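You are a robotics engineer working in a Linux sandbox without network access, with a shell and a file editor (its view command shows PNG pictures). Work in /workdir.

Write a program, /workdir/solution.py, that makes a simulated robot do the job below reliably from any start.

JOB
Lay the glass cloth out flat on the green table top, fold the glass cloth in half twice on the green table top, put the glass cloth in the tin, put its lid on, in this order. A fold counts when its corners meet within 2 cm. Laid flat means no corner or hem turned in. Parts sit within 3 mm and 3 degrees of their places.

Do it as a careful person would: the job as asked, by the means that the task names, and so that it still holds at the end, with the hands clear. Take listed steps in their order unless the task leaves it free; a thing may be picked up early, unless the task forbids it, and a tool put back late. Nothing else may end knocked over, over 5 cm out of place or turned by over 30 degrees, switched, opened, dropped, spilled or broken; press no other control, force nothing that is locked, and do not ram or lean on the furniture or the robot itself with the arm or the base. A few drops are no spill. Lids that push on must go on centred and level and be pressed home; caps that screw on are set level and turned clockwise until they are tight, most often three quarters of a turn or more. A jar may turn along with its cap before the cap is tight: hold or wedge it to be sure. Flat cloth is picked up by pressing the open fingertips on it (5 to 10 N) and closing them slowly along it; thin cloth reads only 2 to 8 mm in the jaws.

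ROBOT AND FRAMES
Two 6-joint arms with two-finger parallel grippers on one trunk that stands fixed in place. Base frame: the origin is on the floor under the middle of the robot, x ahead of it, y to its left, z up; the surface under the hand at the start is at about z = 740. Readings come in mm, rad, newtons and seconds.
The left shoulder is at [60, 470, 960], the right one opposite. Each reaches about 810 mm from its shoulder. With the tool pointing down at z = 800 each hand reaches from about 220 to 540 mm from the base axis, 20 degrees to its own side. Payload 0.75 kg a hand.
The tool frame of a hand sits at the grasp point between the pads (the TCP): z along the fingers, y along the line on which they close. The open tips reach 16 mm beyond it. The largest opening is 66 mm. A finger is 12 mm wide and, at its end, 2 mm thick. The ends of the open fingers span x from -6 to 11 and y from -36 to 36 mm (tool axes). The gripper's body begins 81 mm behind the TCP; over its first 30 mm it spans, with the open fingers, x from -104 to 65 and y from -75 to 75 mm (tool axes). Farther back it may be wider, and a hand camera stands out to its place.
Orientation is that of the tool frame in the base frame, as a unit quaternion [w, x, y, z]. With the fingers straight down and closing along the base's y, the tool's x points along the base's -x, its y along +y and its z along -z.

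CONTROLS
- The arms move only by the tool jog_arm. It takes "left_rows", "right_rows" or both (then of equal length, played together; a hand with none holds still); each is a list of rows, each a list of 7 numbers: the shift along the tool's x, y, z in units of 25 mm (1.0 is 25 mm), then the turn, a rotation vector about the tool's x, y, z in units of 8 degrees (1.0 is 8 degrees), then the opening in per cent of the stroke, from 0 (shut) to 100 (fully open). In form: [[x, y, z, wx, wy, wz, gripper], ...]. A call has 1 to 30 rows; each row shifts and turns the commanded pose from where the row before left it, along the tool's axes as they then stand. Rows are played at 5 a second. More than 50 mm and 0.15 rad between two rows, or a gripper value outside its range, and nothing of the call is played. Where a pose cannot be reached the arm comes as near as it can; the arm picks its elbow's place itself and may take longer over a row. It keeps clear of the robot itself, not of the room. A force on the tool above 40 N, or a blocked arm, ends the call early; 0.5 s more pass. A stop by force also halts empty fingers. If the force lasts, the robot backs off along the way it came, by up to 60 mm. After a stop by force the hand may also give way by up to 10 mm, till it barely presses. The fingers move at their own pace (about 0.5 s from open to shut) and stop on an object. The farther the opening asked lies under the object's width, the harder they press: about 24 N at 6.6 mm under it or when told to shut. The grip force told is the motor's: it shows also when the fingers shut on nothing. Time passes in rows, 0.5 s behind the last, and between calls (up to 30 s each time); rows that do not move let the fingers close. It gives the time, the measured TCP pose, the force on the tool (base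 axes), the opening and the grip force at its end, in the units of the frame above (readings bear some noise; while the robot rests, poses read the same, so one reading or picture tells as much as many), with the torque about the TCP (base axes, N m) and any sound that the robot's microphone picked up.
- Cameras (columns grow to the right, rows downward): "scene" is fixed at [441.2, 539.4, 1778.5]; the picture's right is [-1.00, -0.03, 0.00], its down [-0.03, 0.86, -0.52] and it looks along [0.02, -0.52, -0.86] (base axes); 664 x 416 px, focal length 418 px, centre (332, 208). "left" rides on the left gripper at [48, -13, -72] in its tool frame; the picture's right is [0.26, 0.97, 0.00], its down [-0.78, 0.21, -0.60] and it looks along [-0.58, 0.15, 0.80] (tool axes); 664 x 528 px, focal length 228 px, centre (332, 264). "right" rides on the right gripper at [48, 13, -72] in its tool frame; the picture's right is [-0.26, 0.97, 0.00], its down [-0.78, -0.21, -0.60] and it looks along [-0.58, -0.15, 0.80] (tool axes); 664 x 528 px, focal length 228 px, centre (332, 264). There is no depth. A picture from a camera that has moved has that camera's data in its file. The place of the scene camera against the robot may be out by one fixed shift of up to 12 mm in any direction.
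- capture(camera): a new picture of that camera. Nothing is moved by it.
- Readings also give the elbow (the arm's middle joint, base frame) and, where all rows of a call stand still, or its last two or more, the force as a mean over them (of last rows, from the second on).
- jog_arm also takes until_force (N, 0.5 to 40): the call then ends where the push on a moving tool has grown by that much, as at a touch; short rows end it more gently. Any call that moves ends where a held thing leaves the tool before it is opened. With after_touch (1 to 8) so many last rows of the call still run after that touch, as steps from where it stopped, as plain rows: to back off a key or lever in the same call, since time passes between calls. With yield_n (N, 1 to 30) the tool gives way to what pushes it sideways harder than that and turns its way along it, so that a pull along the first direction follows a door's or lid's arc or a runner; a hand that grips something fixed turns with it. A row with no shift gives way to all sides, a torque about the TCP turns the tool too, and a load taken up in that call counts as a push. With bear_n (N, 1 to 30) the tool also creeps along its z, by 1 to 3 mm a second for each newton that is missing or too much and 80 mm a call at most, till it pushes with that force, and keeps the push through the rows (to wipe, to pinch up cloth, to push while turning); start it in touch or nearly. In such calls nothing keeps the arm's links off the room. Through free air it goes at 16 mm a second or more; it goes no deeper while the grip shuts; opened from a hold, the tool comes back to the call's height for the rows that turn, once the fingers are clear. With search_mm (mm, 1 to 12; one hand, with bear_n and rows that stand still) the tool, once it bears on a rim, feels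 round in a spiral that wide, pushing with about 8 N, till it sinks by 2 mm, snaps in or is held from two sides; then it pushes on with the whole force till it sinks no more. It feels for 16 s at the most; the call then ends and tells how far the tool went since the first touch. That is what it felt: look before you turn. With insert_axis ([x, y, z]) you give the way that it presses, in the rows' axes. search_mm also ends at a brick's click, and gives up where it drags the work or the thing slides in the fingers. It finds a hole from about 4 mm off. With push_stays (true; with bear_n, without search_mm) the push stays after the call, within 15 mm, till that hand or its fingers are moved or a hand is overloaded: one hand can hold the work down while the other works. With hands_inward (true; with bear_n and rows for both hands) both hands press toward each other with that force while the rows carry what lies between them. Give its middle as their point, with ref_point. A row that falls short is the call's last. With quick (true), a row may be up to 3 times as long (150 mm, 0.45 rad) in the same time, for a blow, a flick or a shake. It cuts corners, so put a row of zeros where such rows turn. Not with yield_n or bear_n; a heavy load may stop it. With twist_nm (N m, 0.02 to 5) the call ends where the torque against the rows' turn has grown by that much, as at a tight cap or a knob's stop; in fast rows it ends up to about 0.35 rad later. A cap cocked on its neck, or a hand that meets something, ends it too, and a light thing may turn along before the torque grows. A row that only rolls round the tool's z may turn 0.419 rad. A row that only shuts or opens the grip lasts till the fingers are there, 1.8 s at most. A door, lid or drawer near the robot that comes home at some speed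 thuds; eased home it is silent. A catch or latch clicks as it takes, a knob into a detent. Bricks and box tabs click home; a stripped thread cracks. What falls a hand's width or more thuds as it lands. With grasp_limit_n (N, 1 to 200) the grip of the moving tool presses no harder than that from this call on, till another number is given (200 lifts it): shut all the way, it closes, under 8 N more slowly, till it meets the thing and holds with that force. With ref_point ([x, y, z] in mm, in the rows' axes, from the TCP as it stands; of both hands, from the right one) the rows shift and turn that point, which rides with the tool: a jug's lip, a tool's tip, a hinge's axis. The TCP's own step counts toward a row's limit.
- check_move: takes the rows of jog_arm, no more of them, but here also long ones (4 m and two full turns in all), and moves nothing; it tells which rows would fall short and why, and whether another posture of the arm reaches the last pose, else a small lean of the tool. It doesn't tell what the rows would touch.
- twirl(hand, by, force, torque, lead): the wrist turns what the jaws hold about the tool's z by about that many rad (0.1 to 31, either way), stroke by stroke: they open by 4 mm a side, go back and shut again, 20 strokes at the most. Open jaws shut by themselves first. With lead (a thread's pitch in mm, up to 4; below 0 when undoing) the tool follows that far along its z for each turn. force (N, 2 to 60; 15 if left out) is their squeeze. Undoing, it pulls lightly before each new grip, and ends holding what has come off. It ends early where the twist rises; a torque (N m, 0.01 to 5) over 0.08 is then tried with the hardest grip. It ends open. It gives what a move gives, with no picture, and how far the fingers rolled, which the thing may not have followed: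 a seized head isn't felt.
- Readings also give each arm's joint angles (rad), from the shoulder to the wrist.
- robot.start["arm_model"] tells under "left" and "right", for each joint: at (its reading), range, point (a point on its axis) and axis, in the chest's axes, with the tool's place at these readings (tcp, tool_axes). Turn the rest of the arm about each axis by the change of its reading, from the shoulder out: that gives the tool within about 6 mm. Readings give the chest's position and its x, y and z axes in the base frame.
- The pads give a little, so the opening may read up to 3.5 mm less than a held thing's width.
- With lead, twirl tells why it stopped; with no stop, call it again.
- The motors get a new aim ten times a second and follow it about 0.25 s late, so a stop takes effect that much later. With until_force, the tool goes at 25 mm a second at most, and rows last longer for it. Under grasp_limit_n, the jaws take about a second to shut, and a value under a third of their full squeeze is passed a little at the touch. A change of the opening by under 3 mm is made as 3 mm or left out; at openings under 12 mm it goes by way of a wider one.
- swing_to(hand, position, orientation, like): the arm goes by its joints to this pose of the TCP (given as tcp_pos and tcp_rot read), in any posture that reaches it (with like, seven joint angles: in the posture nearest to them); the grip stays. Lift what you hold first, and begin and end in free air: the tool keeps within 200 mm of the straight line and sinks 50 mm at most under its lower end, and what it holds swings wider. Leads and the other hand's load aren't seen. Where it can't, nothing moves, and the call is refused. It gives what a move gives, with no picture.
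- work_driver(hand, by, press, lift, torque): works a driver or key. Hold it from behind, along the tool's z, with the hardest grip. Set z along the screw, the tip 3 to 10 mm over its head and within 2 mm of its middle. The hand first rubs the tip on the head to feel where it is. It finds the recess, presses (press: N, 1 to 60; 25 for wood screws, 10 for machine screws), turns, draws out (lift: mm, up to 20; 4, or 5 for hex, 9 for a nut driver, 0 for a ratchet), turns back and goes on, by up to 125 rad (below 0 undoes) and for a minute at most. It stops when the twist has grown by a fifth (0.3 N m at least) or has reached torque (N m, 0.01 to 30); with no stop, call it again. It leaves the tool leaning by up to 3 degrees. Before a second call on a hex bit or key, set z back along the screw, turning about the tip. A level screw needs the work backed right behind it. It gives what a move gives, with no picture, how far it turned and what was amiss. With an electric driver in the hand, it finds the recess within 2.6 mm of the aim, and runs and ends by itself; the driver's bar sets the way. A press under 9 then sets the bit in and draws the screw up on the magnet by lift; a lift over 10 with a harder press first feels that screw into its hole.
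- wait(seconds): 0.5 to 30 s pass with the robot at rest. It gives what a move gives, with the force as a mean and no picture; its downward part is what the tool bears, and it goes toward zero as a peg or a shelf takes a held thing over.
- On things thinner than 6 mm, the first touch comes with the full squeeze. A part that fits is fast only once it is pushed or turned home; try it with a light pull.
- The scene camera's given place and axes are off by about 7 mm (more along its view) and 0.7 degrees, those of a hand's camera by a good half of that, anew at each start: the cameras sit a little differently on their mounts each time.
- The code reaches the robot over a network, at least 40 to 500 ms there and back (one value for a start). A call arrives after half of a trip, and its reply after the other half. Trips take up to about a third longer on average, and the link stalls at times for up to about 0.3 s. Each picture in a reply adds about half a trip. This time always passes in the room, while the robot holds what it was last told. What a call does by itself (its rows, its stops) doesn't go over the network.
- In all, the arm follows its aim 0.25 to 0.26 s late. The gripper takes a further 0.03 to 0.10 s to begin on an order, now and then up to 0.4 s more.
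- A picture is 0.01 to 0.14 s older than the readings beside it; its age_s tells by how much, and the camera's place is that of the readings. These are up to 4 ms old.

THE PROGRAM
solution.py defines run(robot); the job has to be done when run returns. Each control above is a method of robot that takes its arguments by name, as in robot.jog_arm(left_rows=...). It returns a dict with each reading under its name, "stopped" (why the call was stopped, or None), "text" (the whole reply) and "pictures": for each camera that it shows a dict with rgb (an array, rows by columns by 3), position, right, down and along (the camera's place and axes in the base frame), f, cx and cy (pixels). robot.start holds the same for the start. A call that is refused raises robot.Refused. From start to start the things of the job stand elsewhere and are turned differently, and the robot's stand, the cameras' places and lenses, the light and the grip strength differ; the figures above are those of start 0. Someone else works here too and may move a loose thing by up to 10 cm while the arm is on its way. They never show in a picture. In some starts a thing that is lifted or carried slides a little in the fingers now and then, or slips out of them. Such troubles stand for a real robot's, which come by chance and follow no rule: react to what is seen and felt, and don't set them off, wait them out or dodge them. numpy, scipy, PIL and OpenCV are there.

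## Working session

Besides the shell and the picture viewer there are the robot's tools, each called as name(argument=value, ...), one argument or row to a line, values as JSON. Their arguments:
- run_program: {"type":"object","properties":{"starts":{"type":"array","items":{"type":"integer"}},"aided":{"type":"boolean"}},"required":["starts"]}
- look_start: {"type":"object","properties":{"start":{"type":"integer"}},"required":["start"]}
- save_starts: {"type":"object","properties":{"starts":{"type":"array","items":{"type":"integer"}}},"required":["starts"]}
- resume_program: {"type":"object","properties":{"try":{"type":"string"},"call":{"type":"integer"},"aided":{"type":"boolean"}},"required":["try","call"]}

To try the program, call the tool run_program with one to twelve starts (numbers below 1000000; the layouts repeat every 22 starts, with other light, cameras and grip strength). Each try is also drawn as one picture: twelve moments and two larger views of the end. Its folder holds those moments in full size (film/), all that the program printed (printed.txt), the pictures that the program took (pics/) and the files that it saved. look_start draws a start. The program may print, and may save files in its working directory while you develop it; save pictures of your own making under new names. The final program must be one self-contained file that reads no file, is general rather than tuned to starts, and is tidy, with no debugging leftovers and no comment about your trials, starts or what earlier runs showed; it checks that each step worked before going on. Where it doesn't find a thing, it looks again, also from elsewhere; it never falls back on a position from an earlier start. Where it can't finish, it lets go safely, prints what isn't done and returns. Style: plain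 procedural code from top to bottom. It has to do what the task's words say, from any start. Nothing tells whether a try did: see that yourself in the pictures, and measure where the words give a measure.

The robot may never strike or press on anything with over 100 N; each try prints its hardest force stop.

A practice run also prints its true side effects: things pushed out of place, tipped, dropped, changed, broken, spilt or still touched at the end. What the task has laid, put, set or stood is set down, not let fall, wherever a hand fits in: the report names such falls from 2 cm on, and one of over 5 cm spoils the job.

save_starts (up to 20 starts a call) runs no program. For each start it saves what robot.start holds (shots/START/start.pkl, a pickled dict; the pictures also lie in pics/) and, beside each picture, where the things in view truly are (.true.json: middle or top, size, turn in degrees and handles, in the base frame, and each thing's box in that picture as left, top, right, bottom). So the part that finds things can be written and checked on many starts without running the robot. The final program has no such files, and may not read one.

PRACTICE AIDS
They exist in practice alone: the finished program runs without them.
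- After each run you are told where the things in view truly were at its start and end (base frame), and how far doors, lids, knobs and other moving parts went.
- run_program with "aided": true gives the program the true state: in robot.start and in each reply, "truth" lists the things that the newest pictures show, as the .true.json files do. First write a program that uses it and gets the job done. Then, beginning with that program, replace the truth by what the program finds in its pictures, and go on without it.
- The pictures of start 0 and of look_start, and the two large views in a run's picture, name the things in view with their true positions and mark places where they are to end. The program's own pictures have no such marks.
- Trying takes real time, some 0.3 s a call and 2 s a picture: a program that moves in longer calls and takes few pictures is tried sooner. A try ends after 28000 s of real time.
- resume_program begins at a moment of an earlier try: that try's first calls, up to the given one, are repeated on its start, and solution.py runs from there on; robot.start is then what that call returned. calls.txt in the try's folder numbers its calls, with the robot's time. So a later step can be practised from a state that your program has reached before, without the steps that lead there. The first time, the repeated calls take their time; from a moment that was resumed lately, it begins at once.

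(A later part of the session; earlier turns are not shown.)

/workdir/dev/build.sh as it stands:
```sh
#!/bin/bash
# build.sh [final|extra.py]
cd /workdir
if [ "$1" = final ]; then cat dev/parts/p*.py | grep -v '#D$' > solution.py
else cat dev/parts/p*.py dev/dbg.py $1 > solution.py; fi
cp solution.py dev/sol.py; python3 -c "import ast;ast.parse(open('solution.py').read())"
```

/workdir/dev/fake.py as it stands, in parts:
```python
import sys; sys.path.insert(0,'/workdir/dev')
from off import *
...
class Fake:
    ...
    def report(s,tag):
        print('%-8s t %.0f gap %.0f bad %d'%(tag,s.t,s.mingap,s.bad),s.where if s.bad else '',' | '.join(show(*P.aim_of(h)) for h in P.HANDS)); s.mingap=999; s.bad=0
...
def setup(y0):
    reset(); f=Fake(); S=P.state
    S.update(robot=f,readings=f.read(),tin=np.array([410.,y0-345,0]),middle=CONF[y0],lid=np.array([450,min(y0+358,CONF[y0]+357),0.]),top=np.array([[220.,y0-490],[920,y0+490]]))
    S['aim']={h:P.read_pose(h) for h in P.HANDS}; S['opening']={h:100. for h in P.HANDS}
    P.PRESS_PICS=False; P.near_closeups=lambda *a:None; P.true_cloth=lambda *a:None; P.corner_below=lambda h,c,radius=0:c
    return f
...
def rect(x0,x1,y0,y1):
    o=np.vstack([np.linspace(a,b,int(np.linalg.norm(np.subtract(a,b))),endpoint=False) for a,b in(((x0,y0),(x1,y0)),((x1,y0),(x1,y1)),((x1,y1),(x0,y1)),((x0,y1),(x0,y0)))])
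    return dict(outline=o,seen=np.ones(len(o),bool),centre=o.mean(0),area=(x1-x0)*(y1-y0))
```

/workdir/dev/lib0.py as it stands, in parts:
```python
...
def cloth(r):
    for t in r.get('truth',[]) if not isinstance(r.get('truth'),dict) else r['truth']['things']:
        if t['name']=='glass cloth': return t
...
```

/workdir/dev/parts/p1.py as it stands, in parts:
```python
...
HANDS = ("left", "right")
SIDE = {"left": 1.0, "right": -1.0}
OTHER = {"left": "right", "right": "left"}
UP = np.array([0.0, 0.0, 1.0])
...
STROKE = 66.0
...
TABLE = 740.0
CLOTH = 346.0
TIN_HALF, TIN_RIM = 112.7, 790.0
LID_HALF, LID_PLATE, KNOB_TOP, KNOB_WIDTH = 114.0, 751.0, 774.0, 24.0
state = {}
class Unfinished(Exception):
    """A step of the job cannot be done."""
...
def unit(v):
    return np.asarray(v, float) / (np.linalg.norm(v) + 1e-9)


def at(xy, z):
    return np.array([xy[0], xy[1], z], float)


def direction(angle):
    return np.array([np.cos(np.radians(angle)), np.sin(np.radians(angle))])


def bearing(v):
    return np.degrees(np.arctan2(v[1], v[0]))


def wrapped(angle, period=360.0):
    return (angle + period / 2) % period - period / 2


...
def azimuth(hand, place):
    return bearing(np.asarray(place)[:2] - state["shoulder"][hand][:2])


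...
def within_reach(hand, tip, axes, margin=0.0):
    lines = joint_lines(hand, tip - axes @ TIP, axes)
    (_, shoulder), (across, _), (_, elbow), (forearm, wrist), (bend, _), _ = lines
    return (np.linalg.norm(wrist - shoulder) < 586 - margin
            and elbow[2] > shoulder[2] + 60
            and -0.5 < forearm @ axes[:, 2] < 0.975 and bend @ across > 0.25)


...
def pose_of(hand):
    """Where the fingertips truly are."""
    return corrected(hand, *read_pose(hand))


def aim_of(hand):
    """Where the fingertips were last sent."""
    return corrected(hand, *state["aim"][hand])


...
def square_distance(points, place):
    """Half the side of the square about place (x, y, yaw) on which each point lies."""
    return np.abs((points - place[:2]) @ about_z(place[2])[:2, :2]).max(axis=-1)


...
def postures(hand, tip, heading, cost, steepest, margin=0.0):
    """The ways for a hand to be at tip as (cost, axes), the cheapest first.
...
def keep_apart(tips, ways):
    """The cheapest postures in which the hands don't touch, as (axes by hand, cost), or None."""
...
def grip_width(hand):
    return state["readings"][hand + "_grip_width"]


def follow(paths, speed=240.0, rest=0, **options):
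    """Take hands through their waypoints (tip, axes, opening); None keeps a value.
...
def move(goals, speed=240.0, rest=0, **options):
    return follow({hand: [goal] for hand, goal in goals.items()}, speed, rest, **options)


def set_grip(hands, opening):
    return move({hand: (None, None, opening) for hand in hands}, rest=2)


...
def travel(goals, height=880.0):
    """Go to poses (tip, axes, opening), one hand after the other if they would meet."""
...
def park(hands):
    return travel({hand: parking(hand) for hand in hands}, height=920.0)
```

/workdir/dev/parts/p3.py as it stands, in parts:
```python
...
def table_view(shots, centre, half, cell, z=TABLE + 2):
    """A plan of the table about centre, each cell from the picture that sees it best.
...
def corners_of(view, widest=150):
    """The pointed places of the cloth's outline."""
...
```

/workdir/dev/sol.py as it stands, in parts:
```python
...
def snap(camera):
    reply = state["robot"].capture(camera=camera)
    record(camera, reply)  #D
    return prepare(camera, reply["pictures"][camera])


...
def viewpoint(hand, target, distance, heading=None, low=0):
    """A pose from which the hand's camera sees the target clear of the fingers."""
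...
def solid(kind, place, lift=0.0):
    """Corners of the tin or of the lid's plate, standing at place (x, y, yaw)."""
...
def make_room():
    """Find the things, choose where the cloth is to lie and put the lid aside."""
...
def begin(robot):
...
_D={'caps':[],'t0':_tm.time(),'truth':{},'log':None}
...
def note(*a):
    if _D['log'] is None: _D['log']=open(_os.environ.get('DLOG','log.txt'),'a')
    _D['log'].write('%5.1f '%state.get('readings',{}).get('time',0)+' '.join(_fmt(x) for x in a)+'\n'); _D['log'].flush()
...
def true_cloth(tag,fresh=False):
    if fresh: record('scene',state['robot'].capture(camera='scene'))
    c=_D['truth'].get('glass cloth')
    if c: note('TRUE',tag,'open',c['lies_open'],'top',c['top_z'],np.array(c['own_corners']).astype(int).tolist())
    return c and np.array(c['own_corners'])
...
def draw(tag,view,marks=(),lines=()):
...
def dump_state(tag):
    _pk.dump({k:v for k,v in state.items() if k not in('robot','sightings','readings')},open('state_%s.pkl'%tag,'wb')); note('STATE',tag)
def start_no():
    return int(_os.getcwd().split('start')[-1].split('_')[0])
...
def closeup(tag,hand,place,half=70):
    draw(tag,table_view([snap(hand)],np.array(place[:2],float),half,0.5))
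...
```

```bash
cd /workdir && cat > dev/parts/p5.py <<'E'

# ---------------------------------------------------------------- handling the cloth

NEAR_HEM = 245.0
PINCH = {"along": 13.0, "across": 9.0, "opening": 32.0, "release": 0}


def survey(centre=None):
    """Look at the whole cloth with both hands; returns its plan."""
    for attempt in range(4):
        if centre is None:
            if attempt:
                park(HANDS)
            view = table_view([snap("scene")], state["top"].mean(axis=0), 510, 3.0)
            if view["outline"] is None or view["area"] < 0.08 * CLOTH ** 2:
                continue
            centre = view["centre"]
        travel({hand: viewpoint(hand, at(centre + [0, SIDE[hand] * 125], TABLE), 370,
                                heading=-SIDE[hand] * 90, low=15) for hand in HANDS})
        view = table_view([snap(camera) for camera in HANDS + ("scene",)], centre, 330, 1.5)
        true_cloth("survey")  #D
        if view["outline"] is None or view["area"] < 0.12 * CLOTH ** 2:
            centre = None
        elif np.linalg.norm(view["centre"] - centre) > 70 and attempt < 3:
            centre = view["centre"]
        else:
            return view
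    raise Unfinished("the cloth is nowhere to be seen")


def corner_spot(corner, toward, care):
    """How to pinch a corner whose hem runs about toward that bearing.

    A spot tells the place on the outline, the bearing along which the fingers close,
    the way from the place to the fingertips and how much the bearing matters.
    """
    turn = 45 * np.sign(wrapped(toward - corner["inward"]))
    along, across = corner["inward"] + turn, corner["inward"] - turn
    return dict(corner, closing=along, care=care, opening=PINCH["opening"],
                inset=PINCH["along"] * direction(along) + PINCH["across"] * direction(across))


def as_hem(left, right):
    """Two corners as the ends of one hem: their spots by the hand that is to take each."""
    run = left["place"] - right["place"]
    care = 1.0 if np.linalg.norm(run) > 250 else 0.3
    return {"left": corner_spot(left, bearing(-run), care), "right": corner_spot(right, bearing(run), care)}


def plan_pinch(spots):
    """The tool axes with which the hands can pinch their spots together, or None."""
    tips = {hand: at(spot["place"] + spot["inset"], TABLE) for hand, spot in spots.items()}
    ways = {hand: postures(hand, tips[hand], spot["closing"] + 90, lambda turn, tilt: (
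        tilt ** 2 / 30 + 0.3 * abs(tilt) + spot["care"] * abs(wrapped(turn, 180))), 40, 10)
        for hand, spot in spots.items()}
    plan = keep_apart(tips, ways)
    return plan and plan[0]


def over(spot, axes):
    return at(spot["place"] + spot["inset"], TABLE + 75) - at(axes[:, 2], 0) * 60, axes, STROKE


def corner_below(hand, spot):
    """Find the corner of a spot again from close by. Returns the spot as seen, or None."""
    view = table_view([snap(hand)], spot["place"], 110, 0.7)
    costs = [(np.linalg.norm(c["place"] - spot["place"]) + 0.3 * c["angles"][:2].mean()
              + 0.3 * abs(wrapped(c["inward"] - spot["inward"])), k, c)
             for k, c in enumerate(corners_of(view, widest=160))
             if np.linalg.norm(c["place"] - spot["place"]) < 40
             and abs(wrapped(c["inward"] - spot["inward"])) < 60]
    draw("hover" + hand[0], view, [spot["place"]], [(c["place"], c["place"] + 20 * direction(c["inward"])) for _, _, c in sorted(costs)[:1]])  #D
    note("corner", hand, spot["place"], costs and min(costs)[2])  #D
    if costs:
        return dict(spot, place=min(costs)[2]["place"])
    return edge_below(hand, spot, view)


def edge_below(hand, spot, view=None):
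    """Find the edge at a spot again from close by. Returns the spot as seen, or None."""
    view = view or table_view([snap(hand)], spot["place"], 110, 0.7)
    if view["outline"] is None or not view["seen"].any():
        return None
    edge = view["outline"][view["seen"]]
    nearest = edge[np.argmin(np.linalg.norm(edge - spot["place"], axis=1))]
    draw("edge" + hand[0], view, [spot["place"], nearest])  #D
    note("edge", hand, spot["place"], nearest)  #D
    inward = direction(spot["inward"])
    if np.linalg.norm(nearest - spot["place"]) < 18:
        return dict(spot, place=spot["place"] + (nearest - spot["place"]) @ inward * inward)
    return None


def holds_cloth(hand):
    return 0.35 < grip_width(hand) < 14


def upward_force(hand):
    return state["readings"].get(hand + "_mean force", state["readings"][hand + "_force"])[2]


def press(places, force):
    """Lower the fingertips from just over the table until they push on it with that force."""
    free = {hand: upward_force(hand) for hand in places}
    spring = {hand: (np.linalg.norm(place - state["shoulder"][hand][:2]) / 430) ** 2
              for hand, place in places.items()}
    depths = {hand: force * (0.25 + spring[hand]) - 2 for hand in places}
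    for _ in range(4):
        move({hand: (at(places[hand], TABLE - depths[hand]), None, None) for hand in places},
             speed=50, rest=3)
        weak = [hand for hand in places if upward_force(hand) - free[hand] < force]
        note("pressed", {hand: (pose_of(hand)[0] - at(place, TABLE), upward_force(hand) - free[hand]) for hand, place in places.items()})  #D
        if not weak:
            break
        depths.update({hand: depths[hand] + 2 + 2 * spring[hand] for hand in weak})


def pinch(spots, axes):
    """Press the open fingertips on the cloth and close them.

    A first descent shows how far the arms trail; the second comes the same way and allows for it.
    """
    def descend(places, **options):
        follow({hand: [(at(place + 9 * direction(azimuth(hand, place) + 90), TABLE + 38),
                        axes[hand], spots[hand]["opening"]),
                       (at(place, TABLE + 20), None, None), (at(place, TABLE + 9), None, None)]
                for hand, place in places.items()}, speed=130, **options)

    aims = {hand: spot["place"] + spot["inset"] for hand, spot in spots.items()}
    descend(aims)
    places = {hand: 2 * aim - pose_of(hand)[0][:2] for hand, aim in aims.items()}
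    descend(places, rest=3)
    note("landing", {hand: pose_of(hand)[0] - at(aim, TABLE) for hand, aim in aims.items()})  #D
    press(places, 5.0)
    [snap(hand) for hand in aims if PRESS_PICS]  #D
    set_grip(spots, 0)
    [snap(hand) for hand in aims if PRESS_PICS]  #D
    move({hand: (at(place, TABLE + 12), None, None) for hand, place in places.items()}, speed=60)


def take(spots, look):
    """Look closely at spots and pinch them. Returns whether all are held."""
    axes = plan_pinch(spots)
    if not axes or not travel({hand: over(spots[hand], axes[hand]) for hand in spots}, height=865.0):
        return False
    spots = {hand: look(hand, spot) for hand, spot in spots.items()}
    if not all(spots.values()):
        return False
    if not all(within_reach(hand, at(spot["place"] + spot["inset"], TABLE), axes[hand])
               for hand, spot in spots.items()):
        axes = plan_pinch(spots)
        if not axes:
            return False
    pinch(spots, axes)
    for _ in range(2):
        empty = [hand for hand in spots if not holds_cloth(hand)]
        if not empty:
            break
        note("EMPTY", empty)  #D
        move({hand: over(spots[hand], axes[hand]) for hand in empty})
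        for hand in empty:
            spot = look(hand, spots[hand]) or spots[hand]
            spots[hand] = dict(spot, opening=spot["opening"] + 12,
                               inset=spot["inset"] + 5 * direction(spot["inward"]))
        pinch({hand: spots[hand] for hand in empty}, axes)
    if all(holds_cloth(hand) for hand in spots):
        return True
    let_go(spots)
    return False


def let_go(hands):
    """Open the fingers just over the table and draw them up out of the cloth."""
    tips = {hand: aim_of(hand)[0][:2] for hand in hands}
    if len(hands) == 2 and PINCH["release"] == 1:
        move({hand: (at(tips[hand], TABLE + 6), None, None) for hand in hands}, speed=100, rest=3)
        press(tips, 3.0)
        set_grip(hands, 50)
    elif len(hands) == 2 and PINCH["release"] == 2:
        move({hand: (at(tips[hand], TABLE + 3), None, None) for hand in hands}, speed=100)
        set_grip(hands, 24)
        move({hand: (at(tips[hand] + 38 * unit(tips[hand] - tips[OTHER[hand]]), TABLE + 8), None, None) for hand in hands}, speed=70)
    else:
        move({hand: (at(tips[hand], TABLE + 3), None, None) for hand in hands}, speed=100)
        set_grip(hands, 34)
    move({hand: (at(aim_of(hand)[0], TABLE + 90), None, None) for hand in hands}, speed=150)


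def plan_carry(stations, start=None):
    """Paths through stations (tips by hand) that twist the held cloth least, and their cost.

    Stations out of reach are left out; the cost is then endless.
    """
    poses = dict(start or {hand: aim_of(hand) for hand in stations[0]})
    paths, total = {hand: [] for hand in poses}, 0.0
    grip = {hand: bearing(-axes[:, 0]) for hand, (_, axes) in poses.items()}

    def run_of(tips):
        return bearing(tips["left"] - tips["right"]) if len(tips) == 2 else 0.0

    first_run = run_of({hand: tip for hand, (tip, _) in poses.items()})
    for tips in stations:
        ways = {}
        for hand, (_, axes) in poses.items():
            wanted = grip[hand] + run_of(tips) - first_run
            turned = wrapped(bearing(-axes[:, 0]) - wanted)
            tilted = np.degrees(np.arcsin(-axes[2, 0]))
            ways[hand] = postures(hand, tips[hand], wanted, lambda turn, tilt: (
                0.45 * abs(tilt) + 0.5 * abs(turn) + 0.4 * np.hypot(turn - turned, tilt - tilted)), 76)
        plan = keep_apart(tips, ways)
        total += plan[1] if plan else np.inf
        if plan:
            for hand in poses:
                poses[hand] = tips[hand], plan[0][hand]
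                paths[hand].append((*poses[hand], None))
    return paths, total


def carry(stations, speed):
    """Take the held cloth through stations. Returns whether it is still held."""
    paths, _ = plan_carry(stations)
    if all(paths.values()):
        follow(paths, speed)
    return all(holds_cloth(hand) for hand in paths)


def dragging(ends, back, drop):
    """Stations on which cloth that hangs down by drop is dragged out from ends + back to ends."""
    return [{hand: at(end[:2] + share * np.asarray(back), TABLE + 6 + rise * drop)
             for hand, end in ends.items()} for share, rise in
            ((1.0, 1.11), (0.98, 1.02), (0.75, 0.82), (0.5, 0.55), (0.25, 0.24), (0.1, 0.07), (0.03, 0.01), (0, 0))]


def abreast(x, z, span):
    """Tips for both hands holding a hem crosswise, z over the table."""
    return {hand: np.array([x, state["middle"] + SIDE[hand] * span / 2, TABLE + z]) for hand in HANDS}


def hands_apart():
    return np.linalg.norm(pose_of("left")[0] - pose_of("right")[0])


# ---------------------------------------------------------------- laying it flat

def flatness_faults(view):
    """What keeps the cloth from counting as flat; empty if nothing does."""
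    corners = sorted(corners_of(view, widest=125), key=lambda corner: corner["index"])
    if len(corners) != 4:
        return "%d corners show" % len(corners)
    outline, faults = view["outline"], set()
    for corner, following in zip(corners, corners[1:] + corners[:1]):
        hem = following["place"] - corner["place"]
        stretch = np.roll(outline, -corner["index"], axis=0)
        stretch = stretch[:(following["index"] - corner["index"]) % len(outline)]
        bulge = (stretch - corner["place"]) @ unit([hem[1], -hem[0]])
        note("hem", corner["place"], np.linalg.norm(hem), bulge.min(), bulge.max(), corner["angles"])  #D
        if abs(np.linalg.norm(hem) - CLOTH) > 20 or np.abs(bulge).max() > 12:
            faults.add("a hem is short or bent")
        if corner["angles"][1] > 104:
            faults.add("a corner is blunt")
    return ", ".join(faults)


def bluntness(corner):
    return np.maximum(corner["angles"] - 95, 0).mean()


def likely_hems(view, luck, hung):
    """The pairs of corners that most likely end one hem, the best first.

    In a heap the corners nearest the robot lie free. After the cloth has been laid,
    the corners that hung down (far: 1, near: -1) are cleaner than those that were held.
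    """
    corners, around = corners_of(view), len(view["outline"])
    heaped = view["area"] < 0.45 * CLOTH ** 2
    for corner in corners:
        ahead = corner["place"][0] - view["centre"][0]
        corner["doubt"] = luck() + (0.5 * bluntness(corner) + 0.4 * ahead if heaped else
                                    bluntness(corner) - 0.025 * ahead * hung)
    options = []
    for left in corners:
        for right in corners:
            gap = left["place"] - right["place"]
            apart = abs(wrapped(left["index"] - right["index"], around)) / around
            askew = abs(wrapped(bearing(gap) - 90))
            if 60 < np.linalg.norm(gap) < CLOTH + 25 and askew < 115:
                options.append((left["doubt"] + right["doubt"] + 0.2 * askew
                                + 200 * max(abs(apart - 0.23) - 0.05, 0), as_hem(left, right)))
    options.sort(key=lambda option: option[0])
    note("options", [(o[0], o[1]["left"]["place"], o[1]["right"]["place"]) for o in options[:3]])  #D
    draw("survey", view, [c["place"] for c in corners], [(o[1]["left"]["place"], o[1]["right"]["place"]) for o in options[:1]])  #D
    return [hem for _, hem in options[:5]]


def length_of(hem):
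    return np.linalg.norm(hem["left"]["place"] - hem["right"]["place"])


def pull_corner(pulls):
    """Do the cheapest of the pulls (cost, corner, where to) that a hand can."""
    for _, corner, end in sorted(pulls, key=lambda pull: pull[0]):
        if (end[0] < NEAR_HEM + 25 or square_distance(end, state["tin"]) < TIN_HALF + 35
                or square_distance(end, state["lid"]) < LID_HALF + 25):
            continue
        spot = dict(corner, closing=corner["inward"] + 90, care=0.3, opening=44.0,
                    inset=22 * direction(corner["inward"]))
        for hand in sorted(HANDS, key=lambda hand: -SIDE[hand] * (corner["place"][1] + end[1])):
            axes, stations = plan_pinch({hand: spot}), [{hand: at(end, TABLE + 20)}]
            if axes and plan_carry(stations, {hand: over(spot, axes[hand])[:2]})[1] < np.inf:
                note("pull", hand, corner["place"], end)  #D
                park([OTHER[hand]])
                if take({hand: spot}, corner_below):
                    carry([{hand: aim_of(hand)[0] + 35 * UP}] + stations, 120)
                    let_go([hand])
                return
    raise Unfinished("the cloth is out of reach")


def part_corners(view, hem):
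    """Draw one end of a hem away from the other, so that there is room for both hands."""
    pulls = []
    for hand, corner in hem.items():
        for angle in range(0, 360, 20):
            for length in (90, 130):
                end = corner["place"] + length * direction(angle)
                gain = (np.linalg.norm(end - hem[OTHER[hand]]["place"])
                        + 0.3 * np.linalg.norm(end - view["centre"]))
                remote = np.linalg.norm(end - [330.0, state["middle"] / 2])
                pulls.append((bluntness(corner) - gain + 0.3 * remote, corner, end))
    pull_corner(pulls)


def fetch_cloth(view, luck):
    """Draw the cloth by one corner toward where both hands reach it."""
    way = np.array([410.0, state["middle"] / 2]) - view["centre"]
    way = way if np.linalg.norm(way) > 40 else 90 * direction(180 + 10 * luck())
    pull_corner([(0.3 * bluntness(corner) - (corner["place"] - view["centre"]) @ unit(way) + luck(),
                  corner, np.maximum(corner["place"] + way + 25 * unit(way), [NEAR_HEM + 30, -np.inf]))
                 for corner in corners_of(view, widest=165)])


def stretch_hem():
    """Lift the cloth clear of the table and part the hands until its hem is just taut."""
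    tips = {hand: aim_of(hand)[0] for hand in HANDS}
    span = min(hands_apart() - 12, CLOTH - 75)
    middle = (tips["left"] + tips["right"]) / 2
    lifted = {hand: middle + span / 2 * unit(tips[hand] - middle) + 80 * UP for hand in HANDS}
    held = carry([lifted, abreast(440, 200, span), abreast(440, 400, span)], 220)
    while held and span < CLOTH + 50:
        span += 24 if span < CLOTH - 90 else 12
        held = carry([abreast(440, 400, span)], 120)
        note("span", span, hands_apart(), span - hands_apart())  #D
        if span - hands_apart() > 14:
            return hands_apart() + 2
    return span


def lay_out(span, inward, short):
    """Drag the hanging cloth onto the table, toward the robot or away from it, and let go.

    Laid short, its far hem ends up nearer the robot. Returns about where its centre lies.
    """
    near = NEAR_HEM + PINCH["across"]
    if inward:
        runs = [(x, near) for x in range(520 if short else 700, 400, -20)]
    else:
        runs = [(near - 10, x) for x in range(615, 400, -15)]
    for start, end in runs:
        stations = dragging(abreast(end, 0, span), [start - end, 0], CLOTH)
        if plan_carry([stations[0], stations[-1]])[1] < 260:
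            break
    note("lay", start, end)  #D
    carry(stations[:1], 200)
    true_cloth("hang", True)  #D
    carry(stations[1:], 200)
    let_go(HANDS)
    return np.array([end + (1 if inward else -1) * min(abs(start - end), CLOTH) / 2, state["middle"]])


def lay_flat():
    """Hang the cloth by a hem and drag it out, until it lies flat. Returns its plan."""
    generator = np.random.default_rng(0)
    centre, hung = None, 0
    for attempt in range(FLAT_TRIES):
        def luck():
            return generator.normal(0, 0.5 * attempt)

        view = survey(centre)
        faults = flatness_faults(view)
        note("ROUND", attempt, "area", view["area"] / CLOTH ** 2, faults)  #D
        faults = round_hook(attempt, faults)  #D
        if not faults:
            draw("flat", view)  #D
            return view
        hems, centre = likely_hems(view, luck, hung), view["centre"]
        hem = next((hem for hem in hems if plan_pinch(hem)), None)
        spread = view["area"] > 0.6 * CLOTH ** 2
        if hems and length_of(hems[0]) < 150 and abs(centre[1] - state["middle"] / 2) < 170:
            part_corners(view, hems[0])
        elif hem is None or not spread and hem is not hems[0]:
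            fetch_cloth(view, luck)
            centre, hung = None, 0
        elif take(hem, corner_below):
            run = hem["left"]["place"] - hem["right"]["place"]
            inward = not spread or (centre - hem["right"]["place"]) @ [run[1], -run[0]] > 0
            span = stretch_hem()
            if not all(holds_cloth(hand) for hand in HANDS):  #D
                note("SLIPPED")  #D
            centre, hung = lay_out(span, inward, hem is not hems[0]), 1 if inward else -1
    raise Unfinished("the cloth does not come to lie flat")

E
cat > dev/parts/p6.py <<'E'

# ---------------------------------------------------------------- folding

FOLD = {"scoop": True}


def four_corners(view):
    """The corners of a rectangle of cloth: near left, near right, far right, far left."""
    outline = view["outline"]
    return np.array([outline[np.argmax(outline @ way)] for way in ([-1, 1], [-1, -1], [1, -1], [1, 1])])


def edge_spot(first, second, scoop):
    """How to pinch the middle of an edge that runs counter-clockwise from first to second."""
    inward = bearing(second - first) + 90
    return {"place": (first + second) / 2, "inward": inward, "care": 1.0,
            "closing": inward if scoop else inward + 90, "opening": 40.0 if scoop else 44.0,
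            "inset": 12 * direction(inward)}


def fold_along(spots, ends, way):
    """Lift the cloth by both ends of its middle line and drag it out, doubled, that way."""
    if not take(spots, edge_below):
        return False
    tips = {hand: pose_of(hand)[0] for hand in HANDS}
    middle, run = (tips["left"] + tips["right"]) / 2, unit(tips["left"] - tips["right"])
    span = hands_apart() - (14 if spots["left"]["closing"] == spots["left"]["inward"] else 0)
    lifted = [{hand: at(middle + SIDE[hand] * span / 2 * run, TABLE + z) for hand in HANDS} for z in (40, 120, 205)]
    centre, line = ends
    stations = dragging({hand: centre + SIDE[hand] * span / 2 * direction(line) for hand in HANDS},
                        -(CLOTH / 2 + 40) * direction(way), CLOTH / 2 + 5)
    carry(lifted + stations[:1], 120)
    true_cloth("fold hang", True)  #D
    [snap(hand) for hand in HANDS]  #D
    held = carry(stations[1:], 140)
    let_go(HANDS)
    return held


def first_fold(view):
    near_left, near_right, far_right, far_left = four_corners(view)
    spots = {"left": edge_spot(far_left, near_left, FOLD["scoop"]), "right": edge_spot(near_right, far_right, FOLD["scoop"])}
    return fold_along(spots, (np.array([NEAR_HEM + 22, state["middle"]]), 90), 180)


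def second_fold(view):
    near_left, near_right, far_right, far_left = four_corners(view)
    near, far = edge_spot(near_left, near_right, True), edge_spot(far_right, far_left, True)
    y = max(85.0, solid("tin", state["tin"])[:, 1].max() + CLOTH / 2 + 70)
    y = min(y, solid("lid", state["lid"])[:, 1].min() - 35)
    for spots, line in (({"left": far, "right": near}, 0), ({"left": near, "right": far}, 180)):
        if plan_pinch(spots):
            return fold_along(spots, (np.array([NEAR_HEM + 95, y]), line), 90)
    return False

E
cat > dev/x4.py <<'E'
FLAT_TRIES=8; PRESS_PICS=True
V=[(13,9,32,0),(13,9,32,2),(24,10,40,1),(10,9,40,2),(8,9,30,0),(13,9,32,1)]
def round_hook(attempt,faults):
    PINCH.update(zip(('along','across','opening','release'),V[(start_no()+attempt//2)%len(V)])); note('VAR',PINCH)
    return faults or ('again' if attempt<4 else '')
def held_closeups(tag):
    true_cloth(tag,True)
    for h in HANDS: closeup(tag+h[0],h,_D['rel'][h])
_lg=let_go
def let_go(hands):
    _D['rel']={h:pose_of(h)[0][:2] for h in hands}; _lg(hands)
    if len(hands)==2:
        move({h:(None,None,STROKE) for h in hands}); held_closeups('rel')
def run(robot):
    begin(robot)
    FOLD['scoop']=start_no()%2==0
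    try:
        make_room()
        dump_state('room')
        try: view=lay_flat()
        except Unfinished as e:
            note('UNFINISHED',e); view=survey(); draw('last',view)
        dump_state('flat'); PINCH['release']=0
        if view['area']>.9*CLOTH**2:
            note('FOLD1',FOLD,first_fold(view))
            view=survey(np.array([NEAR_HEM+CLOTH/4+15,state['middle']])); draw('fold1',view,four_corners(view)); dump_state('fold1')
            note('FOLD2',second_fold(view))
            view=survey(); draw('fold2',view,four_corners(view))
    except Unfinished as e:
        note('UNFINISHED',e)
    dump_state('end')
E
dev/build.sh dev/x4.py; sed -i 's/P.near_closeups=lambda \*a:None;/P.held_closeups=lambda *a:None; P.snap=lambda *a:None; P.edge_below=lambda h,c:c;/; s/corner_below=lambda h,c,radius=0:c/corner_below=lambda h,c:c/; s/CONF={.*}/CONF={-35:0,65:33,-135:-88,-85:-42,165:138}/; s/min(y0+358,CONF\[y0\]+357)/min(y0+378,CONF[y0]+377)/' dev/fake.py; cat > /tmp/t.py <<'E'
import sys,time; sys.path.insert(0,'/workdir/dev')
from fake import *
for y0 in(-35,-135,165):
    f=setup(y0); m=P.state['middle']; print('== y0',y0)
    def sv(): P.travel({h:P.viewpoint(h,P.at([410,m+P.SIDE[h]*125],740),370,heading=-P.SIDE[h]*90,low=15) for h in P.HANDS})
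    for tag,(a,b) in dict(heap=(corner(330,y0+50,-40),corner(380,y0-105,50)),far=(corner(591,m+173,-135),corner(591,m-173,135)),near=(corner(245,m+173,-45),corner(245,m-173,45))).items():
        sv(); ok=P.take(P.as_hem(a,b),P.corner_below); f.report(tag+str(bool(ok)))
        if ok: P.stretch_hem(); P.lay_out(300,tag!='far',False); f.report(' laid')
    for sc in(True,False):
        P.FOLD['scoop']=sc; sv(); r=P.first_fold(rect(245,591,m-173,m+173)); f.report('fold1 %s'%r)
    sv(); r=P.second_fold(rect(255,428,m-173,m+173)); f.report('fold2 %s'%r)
E
python3 /tmp/t.py; grep " lay " /tmp/dlog.txt
```

```text
== y0 -35
heapTrue t 14 gap 13 bad 0  (340 3 752) h-5 t12 | (388 -126 752) h5 t-0
 laid    t 43 gap 24 bad 0  (254 150 830) h-35 t-0 | (254 -150 830) h15 t-0
farTrue  t 58 gap 129 bad 0  (582 160 752) h-0 t12 | (582 -160 752) h-0 t12
 laid    t 81 gap 107 bad 0  (615 150 830) h-0 t20 | (615 -150 830) h-0 t20
nearTrue t 95 gap 136 bad 2 ('right', array([ 615., -150.,  880.]), np.False_) (254 160 752) h-0 t-0 | (254 -160 752) h-0 t-0
 laid    t 120 gap 107 bad 0  (254 150 830) h-0 t-0 | (254 -150 830) h-0 t-0
fold1 True t 145 gap 136 bad 0  (267 154 830) h-0 t-0 | (267 -154 830) h-0 t-0
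fold1 True t 170 gap 44 bad 0  (267 161 830) h-90 t-0 | (267 -161 830) h90 t-0
fold2 True t 194 gap 23 bad 0  (408 85 830) h-90 t40 | (272 85 830) h80 t16
== y0 -135
heapTrue t 14 gap 31 bad 0  (340 -97 752) h-15 t28 | (388 -226 752) h-15 t-4
 laid    t 43 gap 38 bad 0  (254 62 830) h-35 t-0 | (254 -238 830) h-15 t-0
farTrue  t 59 gap 140 bad 0  (582 72 752) h-0 t32 | (582 -248 752) h-0 t-0
 laid    t 82 gap 108 bad 0  (615 62 830) h-10 t36 | (615 -238 830) h-0 t8
nearTrue t 97 gap 155 bad 0  (254 72 752) h-0 t-0 | (254 -248 752) h-0 t-0
 laid    t 121 gap 107 bad 0  (254 62 830) h-30 t-0 | (254 -238 830) h-0 t-0
fold1 True t 146 gap 141 bad 0  (267 66 830) h-0 t-0 | (267 -242 830) h-0 t-0
fold1 True t 171 gap 43 bad 0  (267 73 830) h-90 t-0 | (267 -249 830) h90 t-0
fold2 True t 195 gap 37 bad 0  (408 85 830) h-90 t40 | (272 85 830) h90 t8
== y0 165
heapTrue t 14 gap 26 bad 0  (340 203 752) h5 t-0 | (388 74 752) h55 t24
 laid    t 43 gap 34 bad 0  (254 288 830) h-15 t-0 | (254 -12 830) h35 t-0
farFalse t 46 gap 129 bad 0  (410 323 1014) h-90 t15 | (410 -47 1014) h90 t15
nearTrue t 60 gap 155 bad 0  (254 298 752) h-0 t-0 | (254 -22 752) h-0 t-0
 laid    t 84 gap 107 bad 0  (254 288 830) h0 t-0 | (254 -12 830) h30 t-0
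fold1 True t 111 gap 134 bad 0  (267 292 830) h-0 t-0 | (267 -16 830) h-10 t-0
fold1 True t 135 gap 44 bad 0  (267 299 830) h-90 t-0 | (267 -23 830) h90 t-0
fold2 True t 160 gap 23 bad 0  (408 176 830) h-100 t20 | (272 176 830) h80 t28
 32.5 lay 700 254.0
 70.6 lay 244.0 615
108.3 lay 700 254.0
 32.3 lay 680 254.0
 71.8 lay 244.0 615
109.9 lay 680 254.0
 32.3 lay 640 254.0
 73.2 lay 640 254.0
```

```bash
cd /workdir && ls dev dev/parts && wc -l dev/parts/*.py solution.py && cat dev/build.sh && cat dev/parts/p1.py
```

```text
dev:
build.sh
c1.py
c2.py
c3.py
c4.py
c5.py
c6.py
dbg.py
dl.py
e1.py
e2.py
e3.py
e4.py
fake.py
lg.sh
lib0.py
m.py
off.py
parts
parts_v1
pin.py
pp.py
sol.py
summ.py
t1.py
t2.py
t3.py
t4.py
v1.py
x1.py
x2.py
x3.py
x4.py

dev/parts:
p1.py
p2.py
p3.py
p4.py
p5.py
p6.py
p9.py
   348 dev/parts/p1.py
   236 dev/parts/p2.py
    75 dev/parts/p3.py
   143 dev/parts/p4.py
   411 dev/parts/p5.py
    55 dev/parts/p6.py
    17 dev/parts/p9.py
  1379 solution.py
  2664 total
#!/bin/bash
# build.sh [final|extra.py]
cd /workdir
if [ "$1" = final ]; then cat dev/parts/p*.py | grep -v '#D$' > solution.py
else cat dev/parts/p*.py dev/dbg.py $1 > solution.py; fi
cp solution.py dev/sol.py; python3 -c "import ast;ast.parse(open('solution.py').read())"
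"""Lay the glass cloth flat, fold it twice, put it in the tin and put the lid on.

Lengths are in mm and angles in degrees; places are in the base frame. The pose
of a hand is the point between its fingertips together with the tool's axes.
"""
import cv2
import numpy as np
from scipy.ndimage import gaussian_filter1d, map_coordinates
from scipy.optimize import least_squares
from scipy.spatial.transform import Rotation

HANDS = ("left", "right")
SIDE = {"left": 1.0, "right": -1.0}
OTHER = {"left": "right", "right": "left"}
UP = np.array([0.0, 0.0, 1.0])

# The arms and their grippers.
UPPER_ARM, FOREARM, WRIST_TO_TCP = 305.9, 300.0, 200.0
STROKE = 66.0
TIP = np.array([4.0, 0.0, 16.0])
GRIPPER_HULL = np.array([[x, s * y, z] for s in (1, -1) for x, y, z in (
    (56, 27, -64), (68, 27, -80), (20, 75, -81), (-20, 75, -81),
    (-104, 25, -81), (-132, 25, -105), (18, 45, -40), (-18, 45, -40))], float)
GRIPPER_BALLS = np.array([
    (0, 0, -5, 20), (0, 22, -50, 20), (0, -22, -50, 20), (58, 0, -76, 32), (-50, 0, -118, 20),
    (-102, 0, -116, 33), (0, 0, -130, 38), (0, 0, -165, 40), (0, 0, -200, 45),
    *((0, y, -95, 22) for y in (-60, -30, 0, 30, 60))], float)
STAND_FRONT, STAND_TOP = 174.0, 835.0

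# The things of the job.
TABLE = 740.0
CLOTH = 346.0
TIN_HALF, TIN_RIM = 112.7, 790.0
LID_HALF, LID_PLATE, KNOB_TOP, KNOB_WIDTH = 114.0, 751.0, 774.0, 24.0

state = {}


class Unfinished(Exception):
    """A step of the job cannot be done."""


# ---------------------------------------------------------------- geometry

def unit(v):
    return np.asarray(v, float) / (np.linalg.norm(v) + 1e-9)


def at(xy, z):
    return np.array([xy[0], xy[1], z], float)


def direction(angle):
    return np.array([np.cos(np.radians(angle)), np.sin(np.radians(angle))])


def bearing(v):
    return np.degrees(np.arctan2(v[1], v[0]))


def wrapped(angle, period=360.0):
    return (angle + period / 2) % period - period / 2


def about_z(angle):
    return Rotation.from_euler("z", angle, degrees=True).as_matrix()


def tool_axes(heading, tilt=0.0):
    """Fingers down, leaning by tilt toward heading and closing across it."""
    lean = Rotation.from_euler("ZY", [heading, -tilt], degrees=True).as_matrix()
    return lean @ np.diag([-1.0, 1.0, -1.0])


# ---------------------------------------------------------------- arm model

def azimuth(hand, place):
    return bearing(np.asarray(place)[:2] - state["shoulder"][hand][:2])


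def joint_lines(hand, tcp, axes):
    """Axis and a point on it for each of the six joints, from the shoulder out."""
    shoulder = state["shoulder"][hand]
    wrist = tcp - WRIST_TO_TCP * axes[:, 2]
    arm = wrist - shoulder
    out, span = unit(at(arm, 0)), np.linalg.norm(arm)
    cosine = (span ** 2 + UPPER_ARM ** 2 - FOREARM ** 2) / (2 * span * UPPER_ARM)
    rise = np.arctan2(arm[2], arm @ out) + np.arccos(min(cosine, 1.0))
    elbow = shoulder + UPPER_ARM * (np.cos(rise) * out + np.sin(rise) * UP)
    forearm, across = unit(wrist - elbow), np.cross(UP, out)
    return [(UP, shoulder), (across, shoulder), (across, elbow), (forearm, wrist),
            (unit(np.cross(forearm, axes[:, 2])), wrist), (axes[:, 2], wrist)]


def within_reach(hand, tip, axes, margin=0.0):
    lines = joint_lines(hand, tip - axes @ TIP, axes)
    (_, shoulder), (across, _), (_, elbow), (forearm, wrist), (bend, _), _ = lines
    return (np.linalg.norm(wrist - shoulder) < 586 - margin
            and elbow[2] > shoulder[2] + 60
            and -0.5 < forearm @ axes[:, 2] < 0.975 and bend @ across > 0.25)


def misalignment(lines, offsets):
    """Rigid motion of the tool that results from offsets of the joint readings."""
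    turn, shift = np.eye(3), np.zeros(3)
    for (axis, point), offset in list(zip(lines, offsets))[::-1]:
        step = cv2.Rodrigues(np.radians(offset) * axis)[0]
        turn, shift = step @ turn, step @ (shift - point) + point
    return turn, shift


def read_pose(hand):
    w, x, y, z = state["readings"][hand + "_tcp_rot"]
    return (np.array(state["readings"][hand + "_tcp_pos"], float),
            Rotation.from_quat([x, y, z, w]).as_matrix())


def corrected(hand, tcp, axes):
    turn, shift = misalignment(joint_lines(hand, tcp, axes), state["offsets"][hand])
    return turn @ (tcp + axes @ TIP) + shift, turn @ axes


def pose_of(hand):
    """Where the fingertips truly are."""
    return corrected(hand, *read_pose(hand))


def aim_of(hand):
    """Where the fingertips were last sent."""
    return corrected(hand, *state["aim"][hand])


def as_read(hand, tip, axes):
    """The readings at which the fingertips truly have this pose."""
    tcp, read = tip - axes @ TIP, axes
    for _ in range(4):
        turn, shift = misalignment(joint_lines(hand, tcp, read), state["offsets"][hand])
        tcp, read = turn.T @ (tip - axes @ TIP - shift), turn.T @ axes
    return tcp, read


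def turn_between(hand, start, end):
    """The turn from one pose to another (in tool axes) that does not pass the wrist's stop."""
    turn = Rotation.from_matrix(start[1].T @ end[1]).as_rotvec()
    (base, roll), (last_base, last_roll) = (
        (azimuth(hand, tip), wrapped(bearing(axes[:, 1]) - 90 - azimuth(hand, tip)))
        for tip, axes in (start[:2], end[:2]))
    if abs(wrapped(last_base - base) + last_roll - roll) > 180:
        turn -= 2 * np.pi * unit(turn)
    return turn


def clear_of_things(tip, axes):
    """Whether the gripper's body stays off the table, the stand and the tin."""
    body = tip + (GRIPPER_HULL - TIP) @ axes.T
    if body[:, 2].min() < TABLE + 20:
        return False
    if np.any((body[:, 0] < STAND_FRONT) & (body[:, 2] < STAND_TOP)):
        return False
    if "tin" not in state:
        return True
    body = np.vstack([body, tip, tip - 40 * axes[:, 2]])
    over_tin = square_distance(body[:, :2], state["tin"]) < TIN_HALF + 15
    return not np.any(over_tin & (body[:, 2] < TIN_RIM + 10))


def square_distance(points, place):
    """Half the side of the square about place (x, y, yaw) on which each point lies."""
    return np.abs((points - place[:2]) @ about_z(place[2])[:2, :2]).max(axis=-1)


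def least_tilt(hand, tip, heading, low=0, high=45, margin=0.0):
    """The most upright tilt with which the hand gets there, or None."""
    for tilt in range(low, high + 1, 3):
        axes = tool_axes(heading, tilt)
        if within_reach(hand, tip, axes, margin):
            return tilt if clear_of_things(tip, axes) else None
    return None


def arm_balls(hand, tip, axes):
    """Balls (x, y, z, radius) that cover the gripper and the forearm."""
    tcp = tip - axes @ TIP
    (_, elbow), (_, wrist) = joint_lines(hand, tcp, axes)[2:4]
    return np.vstack([np.c_[tcp + GRIPPER_BALLS[:, :3] @ axes.T, GRIPPER_BALLS[:, 3]],
                      np.c_[np.linspace(wrist, elbow, 6)[1:], np.full(5, 48.0)]])


def gap_between(one, other):
    """The free space between two arms given as balls; one may be a stack of them."""
    apart = np.linalg.norm(one[..., None, :3] - other[:, :3], axis=-1)
    return (apart - one[..., None, 3] - other[:, 3]).min(axis=(-1, -2))


def postures(hand, tip, heading, cost, steepest, margin=0.0):
    """The ways for a hand to be at tip as (cost, axes), the cheapest first.

    cost is a function of the turn away from heading and of the tilt.
    """
    found = []
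    for turn in range(-180, 180, 10):
        if abs(wrapped(heading + turn - azimuth(hand, tip))) < 105:
            for tilt in range(-20, steepest + 1, 4):
                axes = tool_axes(heading + turn, tilt)
                if within_reach(hand, tip, axes, margin) and clear_of_things(tip, axes):
                    found.append((cost(turn, tilt), axes))
    return sorted(found, key=lambda way: way[0])


def keep_apart(tips, ways):
    """The cheapest postures in which the hands don't touch, as (axes by hand, cost), or None."""
    if not all(ways.values()):
        return None
    if len(ways) == 1:
        return {hand: ways[hand][0][1] for hand in ways}, sum(w[0][0] for w in ways.values())
    balls = np.array([arm_balls("left", tips["left"], axes) for _, axes in ways["left"]])
    costs = np.array([cost for cost, _ in ways["left"]])
    best = None
    for cost, axes in ways["right"]:
        if best and cost + costs[0] >= best[1]:
            break
        gaps = gap_between(balls, arm_balls("right", tips["right"], axes))
        totals = np.where(gaps > 20, cost + costs + 1.5 * np.maximum(40 - gaps, 0), np.inf)
        if totals.min() < (best[1] if best else np.inf):
            best = {"left": ways["left"][np.argmin(totals)][1], "right": axes}, totals.min()
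    return best


# ---------------------------------------------------------------- moving

def grip_width(hand):
    return state["readings"][hand + "_grip_width"]


def follow(paths, speed=240.0, rest=0, **options):
    """Take hands through their waypoints (tip, axes, opening); None keeps a value.

    The hands' paths have equally many waypoints and are played together.
    Returns False if the motion was stopped early.
    """
    rows = {hand: [] for hand in paths}
    for waypoints in zip(*paths.values()):
        legs, count = {}, 1
        for hand, (tip, axes, opening) in zip(paths, waypoints):
            last_tip, last_axes = aim_of(hand)
            goal = as_read(hand, last_tip if tip is None else np.asarray(tip, float),
                           last_axes if axes is None else axes)
            start = state["aim"][hand]
            shift = goal[0] - start[0]
            turn = turn_between(hand, start, goal)
            count = max(count, int(np.linalg.norm(shift) / (speed / 5)) + 1,
                        int(np.degrees(np.linalg.norm(turn)) / 8.4) + 1)
            legs[hand] = (start[1], shift, turn)
            state["aim"][hand] = goal
            if opening is not None:
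                state["opening"][hand] = min(100.0, 100.0 * opening / STROKE)
        for hand, (axes, shift, turn) in legs.items():
            for _ in range(count):
                row = [*(axes.T @ shift / count / 25), *(np.degrees(turn) / count / 8)]
                rows[hand].append([float(v) for v in row + [state["opening"][hand]]])
                axes = axes @ cv2.Rodrigues(turn / count)[0]
    for hand in rows:
        rows[hand] += [[0.0] * 6 + [float(state["opening"][hand])]] * rest
    for first in range(0, len(next(iter(rows.values()))), 30):
        batch = {hand + "_rows": rows[hand][first:first + 30] for hand in rows}
        state["readings"] = state["robot"].jog_arm(**batch, **options)
        if state["readings"]["stopped"]:
            break
    arrived = not state["readings"]["stopped"]
    for hand in paths:
        if not arrived or np.linalg.norm(read_pose(hand)[0] - state["aim"][hand][0]) > 45:
            note("LOST", hand, state["readings"]["stopped"], read_pose(hand)[0], state["aim"][hand][0], state["readings"]["text"][:300])  #D
            state["aim"][hand] = read_pose(hand)
            arrived = False
    trace(paths)  #D
    return arrived


def move(goals, speed=240.0, rest=0, **options):
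    return follow({hand: [goal] for hand, goal in goals.items()}, speed, rest, **options)


def set_grip(hands, opening):
    return move({hand: (None, None, opening) for hand in hands}, rest=2)


def home_in(goals, tolerance=1.5, tries=3):
    """Bring resting fingertips onto their goals, which friction and weight hold them off.

    A goal without a height leaves the height as it is.
    """
    for _ in range(tries):
        steps = {}
        for hand, goal in goals.items():
            miss = np.zeros(3)
            miss[:len(goal)] = goal - pose_of(hand)[0][:len(goal)]
            if np.linalg.norm(miss) > tolerance:
                steps[hand] = (aim_of(hand)[0] + miss, None, None)
        if not steps or not move(steps, speed=100):
            break


def parking(hand):
    """A pose back over the stand, out of the scene camera's view of the table."""
    return np.array([150.0, SIDE[hand] * 200, 930.0]), tool_axes(-SIDE[hand] * 70), STROKE


def route(start, goal, height):
    """Waypoints from one pose to another by way of that height."""
    far = np.linalg.norm(goal[0][:2] - start[0][:2]) > 60
    rise, over = (at(p, max(p[2], height)) if far else p for p in (start[0], goal[0]))
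    return [(rise, start[1], None), (over, *goal[1:]), goal]


def crowding(stages, height):
    """How badly the arms get in each other's way if they go to these goals in turn."""
    poses, total = {hand: aim_of(hand) for hand in HANDS}, 0.0
    for goals in stages:
        paths = {hand: route(poses[hand], goals[hand], height) for hand in goals}
        for leg in range(3):
            ends = dict(poses, **{hand: paths[hand][leg][:2] for hand in goals})
            for share in np.linspace(0.125, 1, 8):
                balls = []
                for hand in HANDS:
                    (tip, axes), end = poses[hand], ends[hand][0]
                    turn = cv2.Rodrigues(share * turn_between(hand, poses[hand], ends[hand]))[0]
                    balls.append(arm_balls(hand, tip + share * (end - tip), axes @ turn))
                total += max(14 - gap_between(*balls), 0)
            poses = ends
    return total


def travel(goals, height=880.0):
    """Go to poses (tip, axes, opening), one hand after the other if they would meet."""
    choices = [[goals]]
    for hand in goals:
        other = OTHER[hand]
        in_turn = [{hand: goals[hand]}] + ([{other: goals[other]}] if other in goals else [])
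        choices += [in_turn, [{other: parking(other)}] + in_turn]
    if crowding(choices[0], height) > 0:
        choices.sort(key=lambda stages: crowding(stages, height) + 3 * len(stages))
        note("crowded", [(len(s), crowding(s, height)) for s in choices])  #D
    return all(follow({hand: route(aim_of(hand), goal, height) for hand, goal in stage.items()})
               for stage in choices[0])


def park(hands):
    return travel({hand: parking(hand) for hand in hands}, height=920.0)
```

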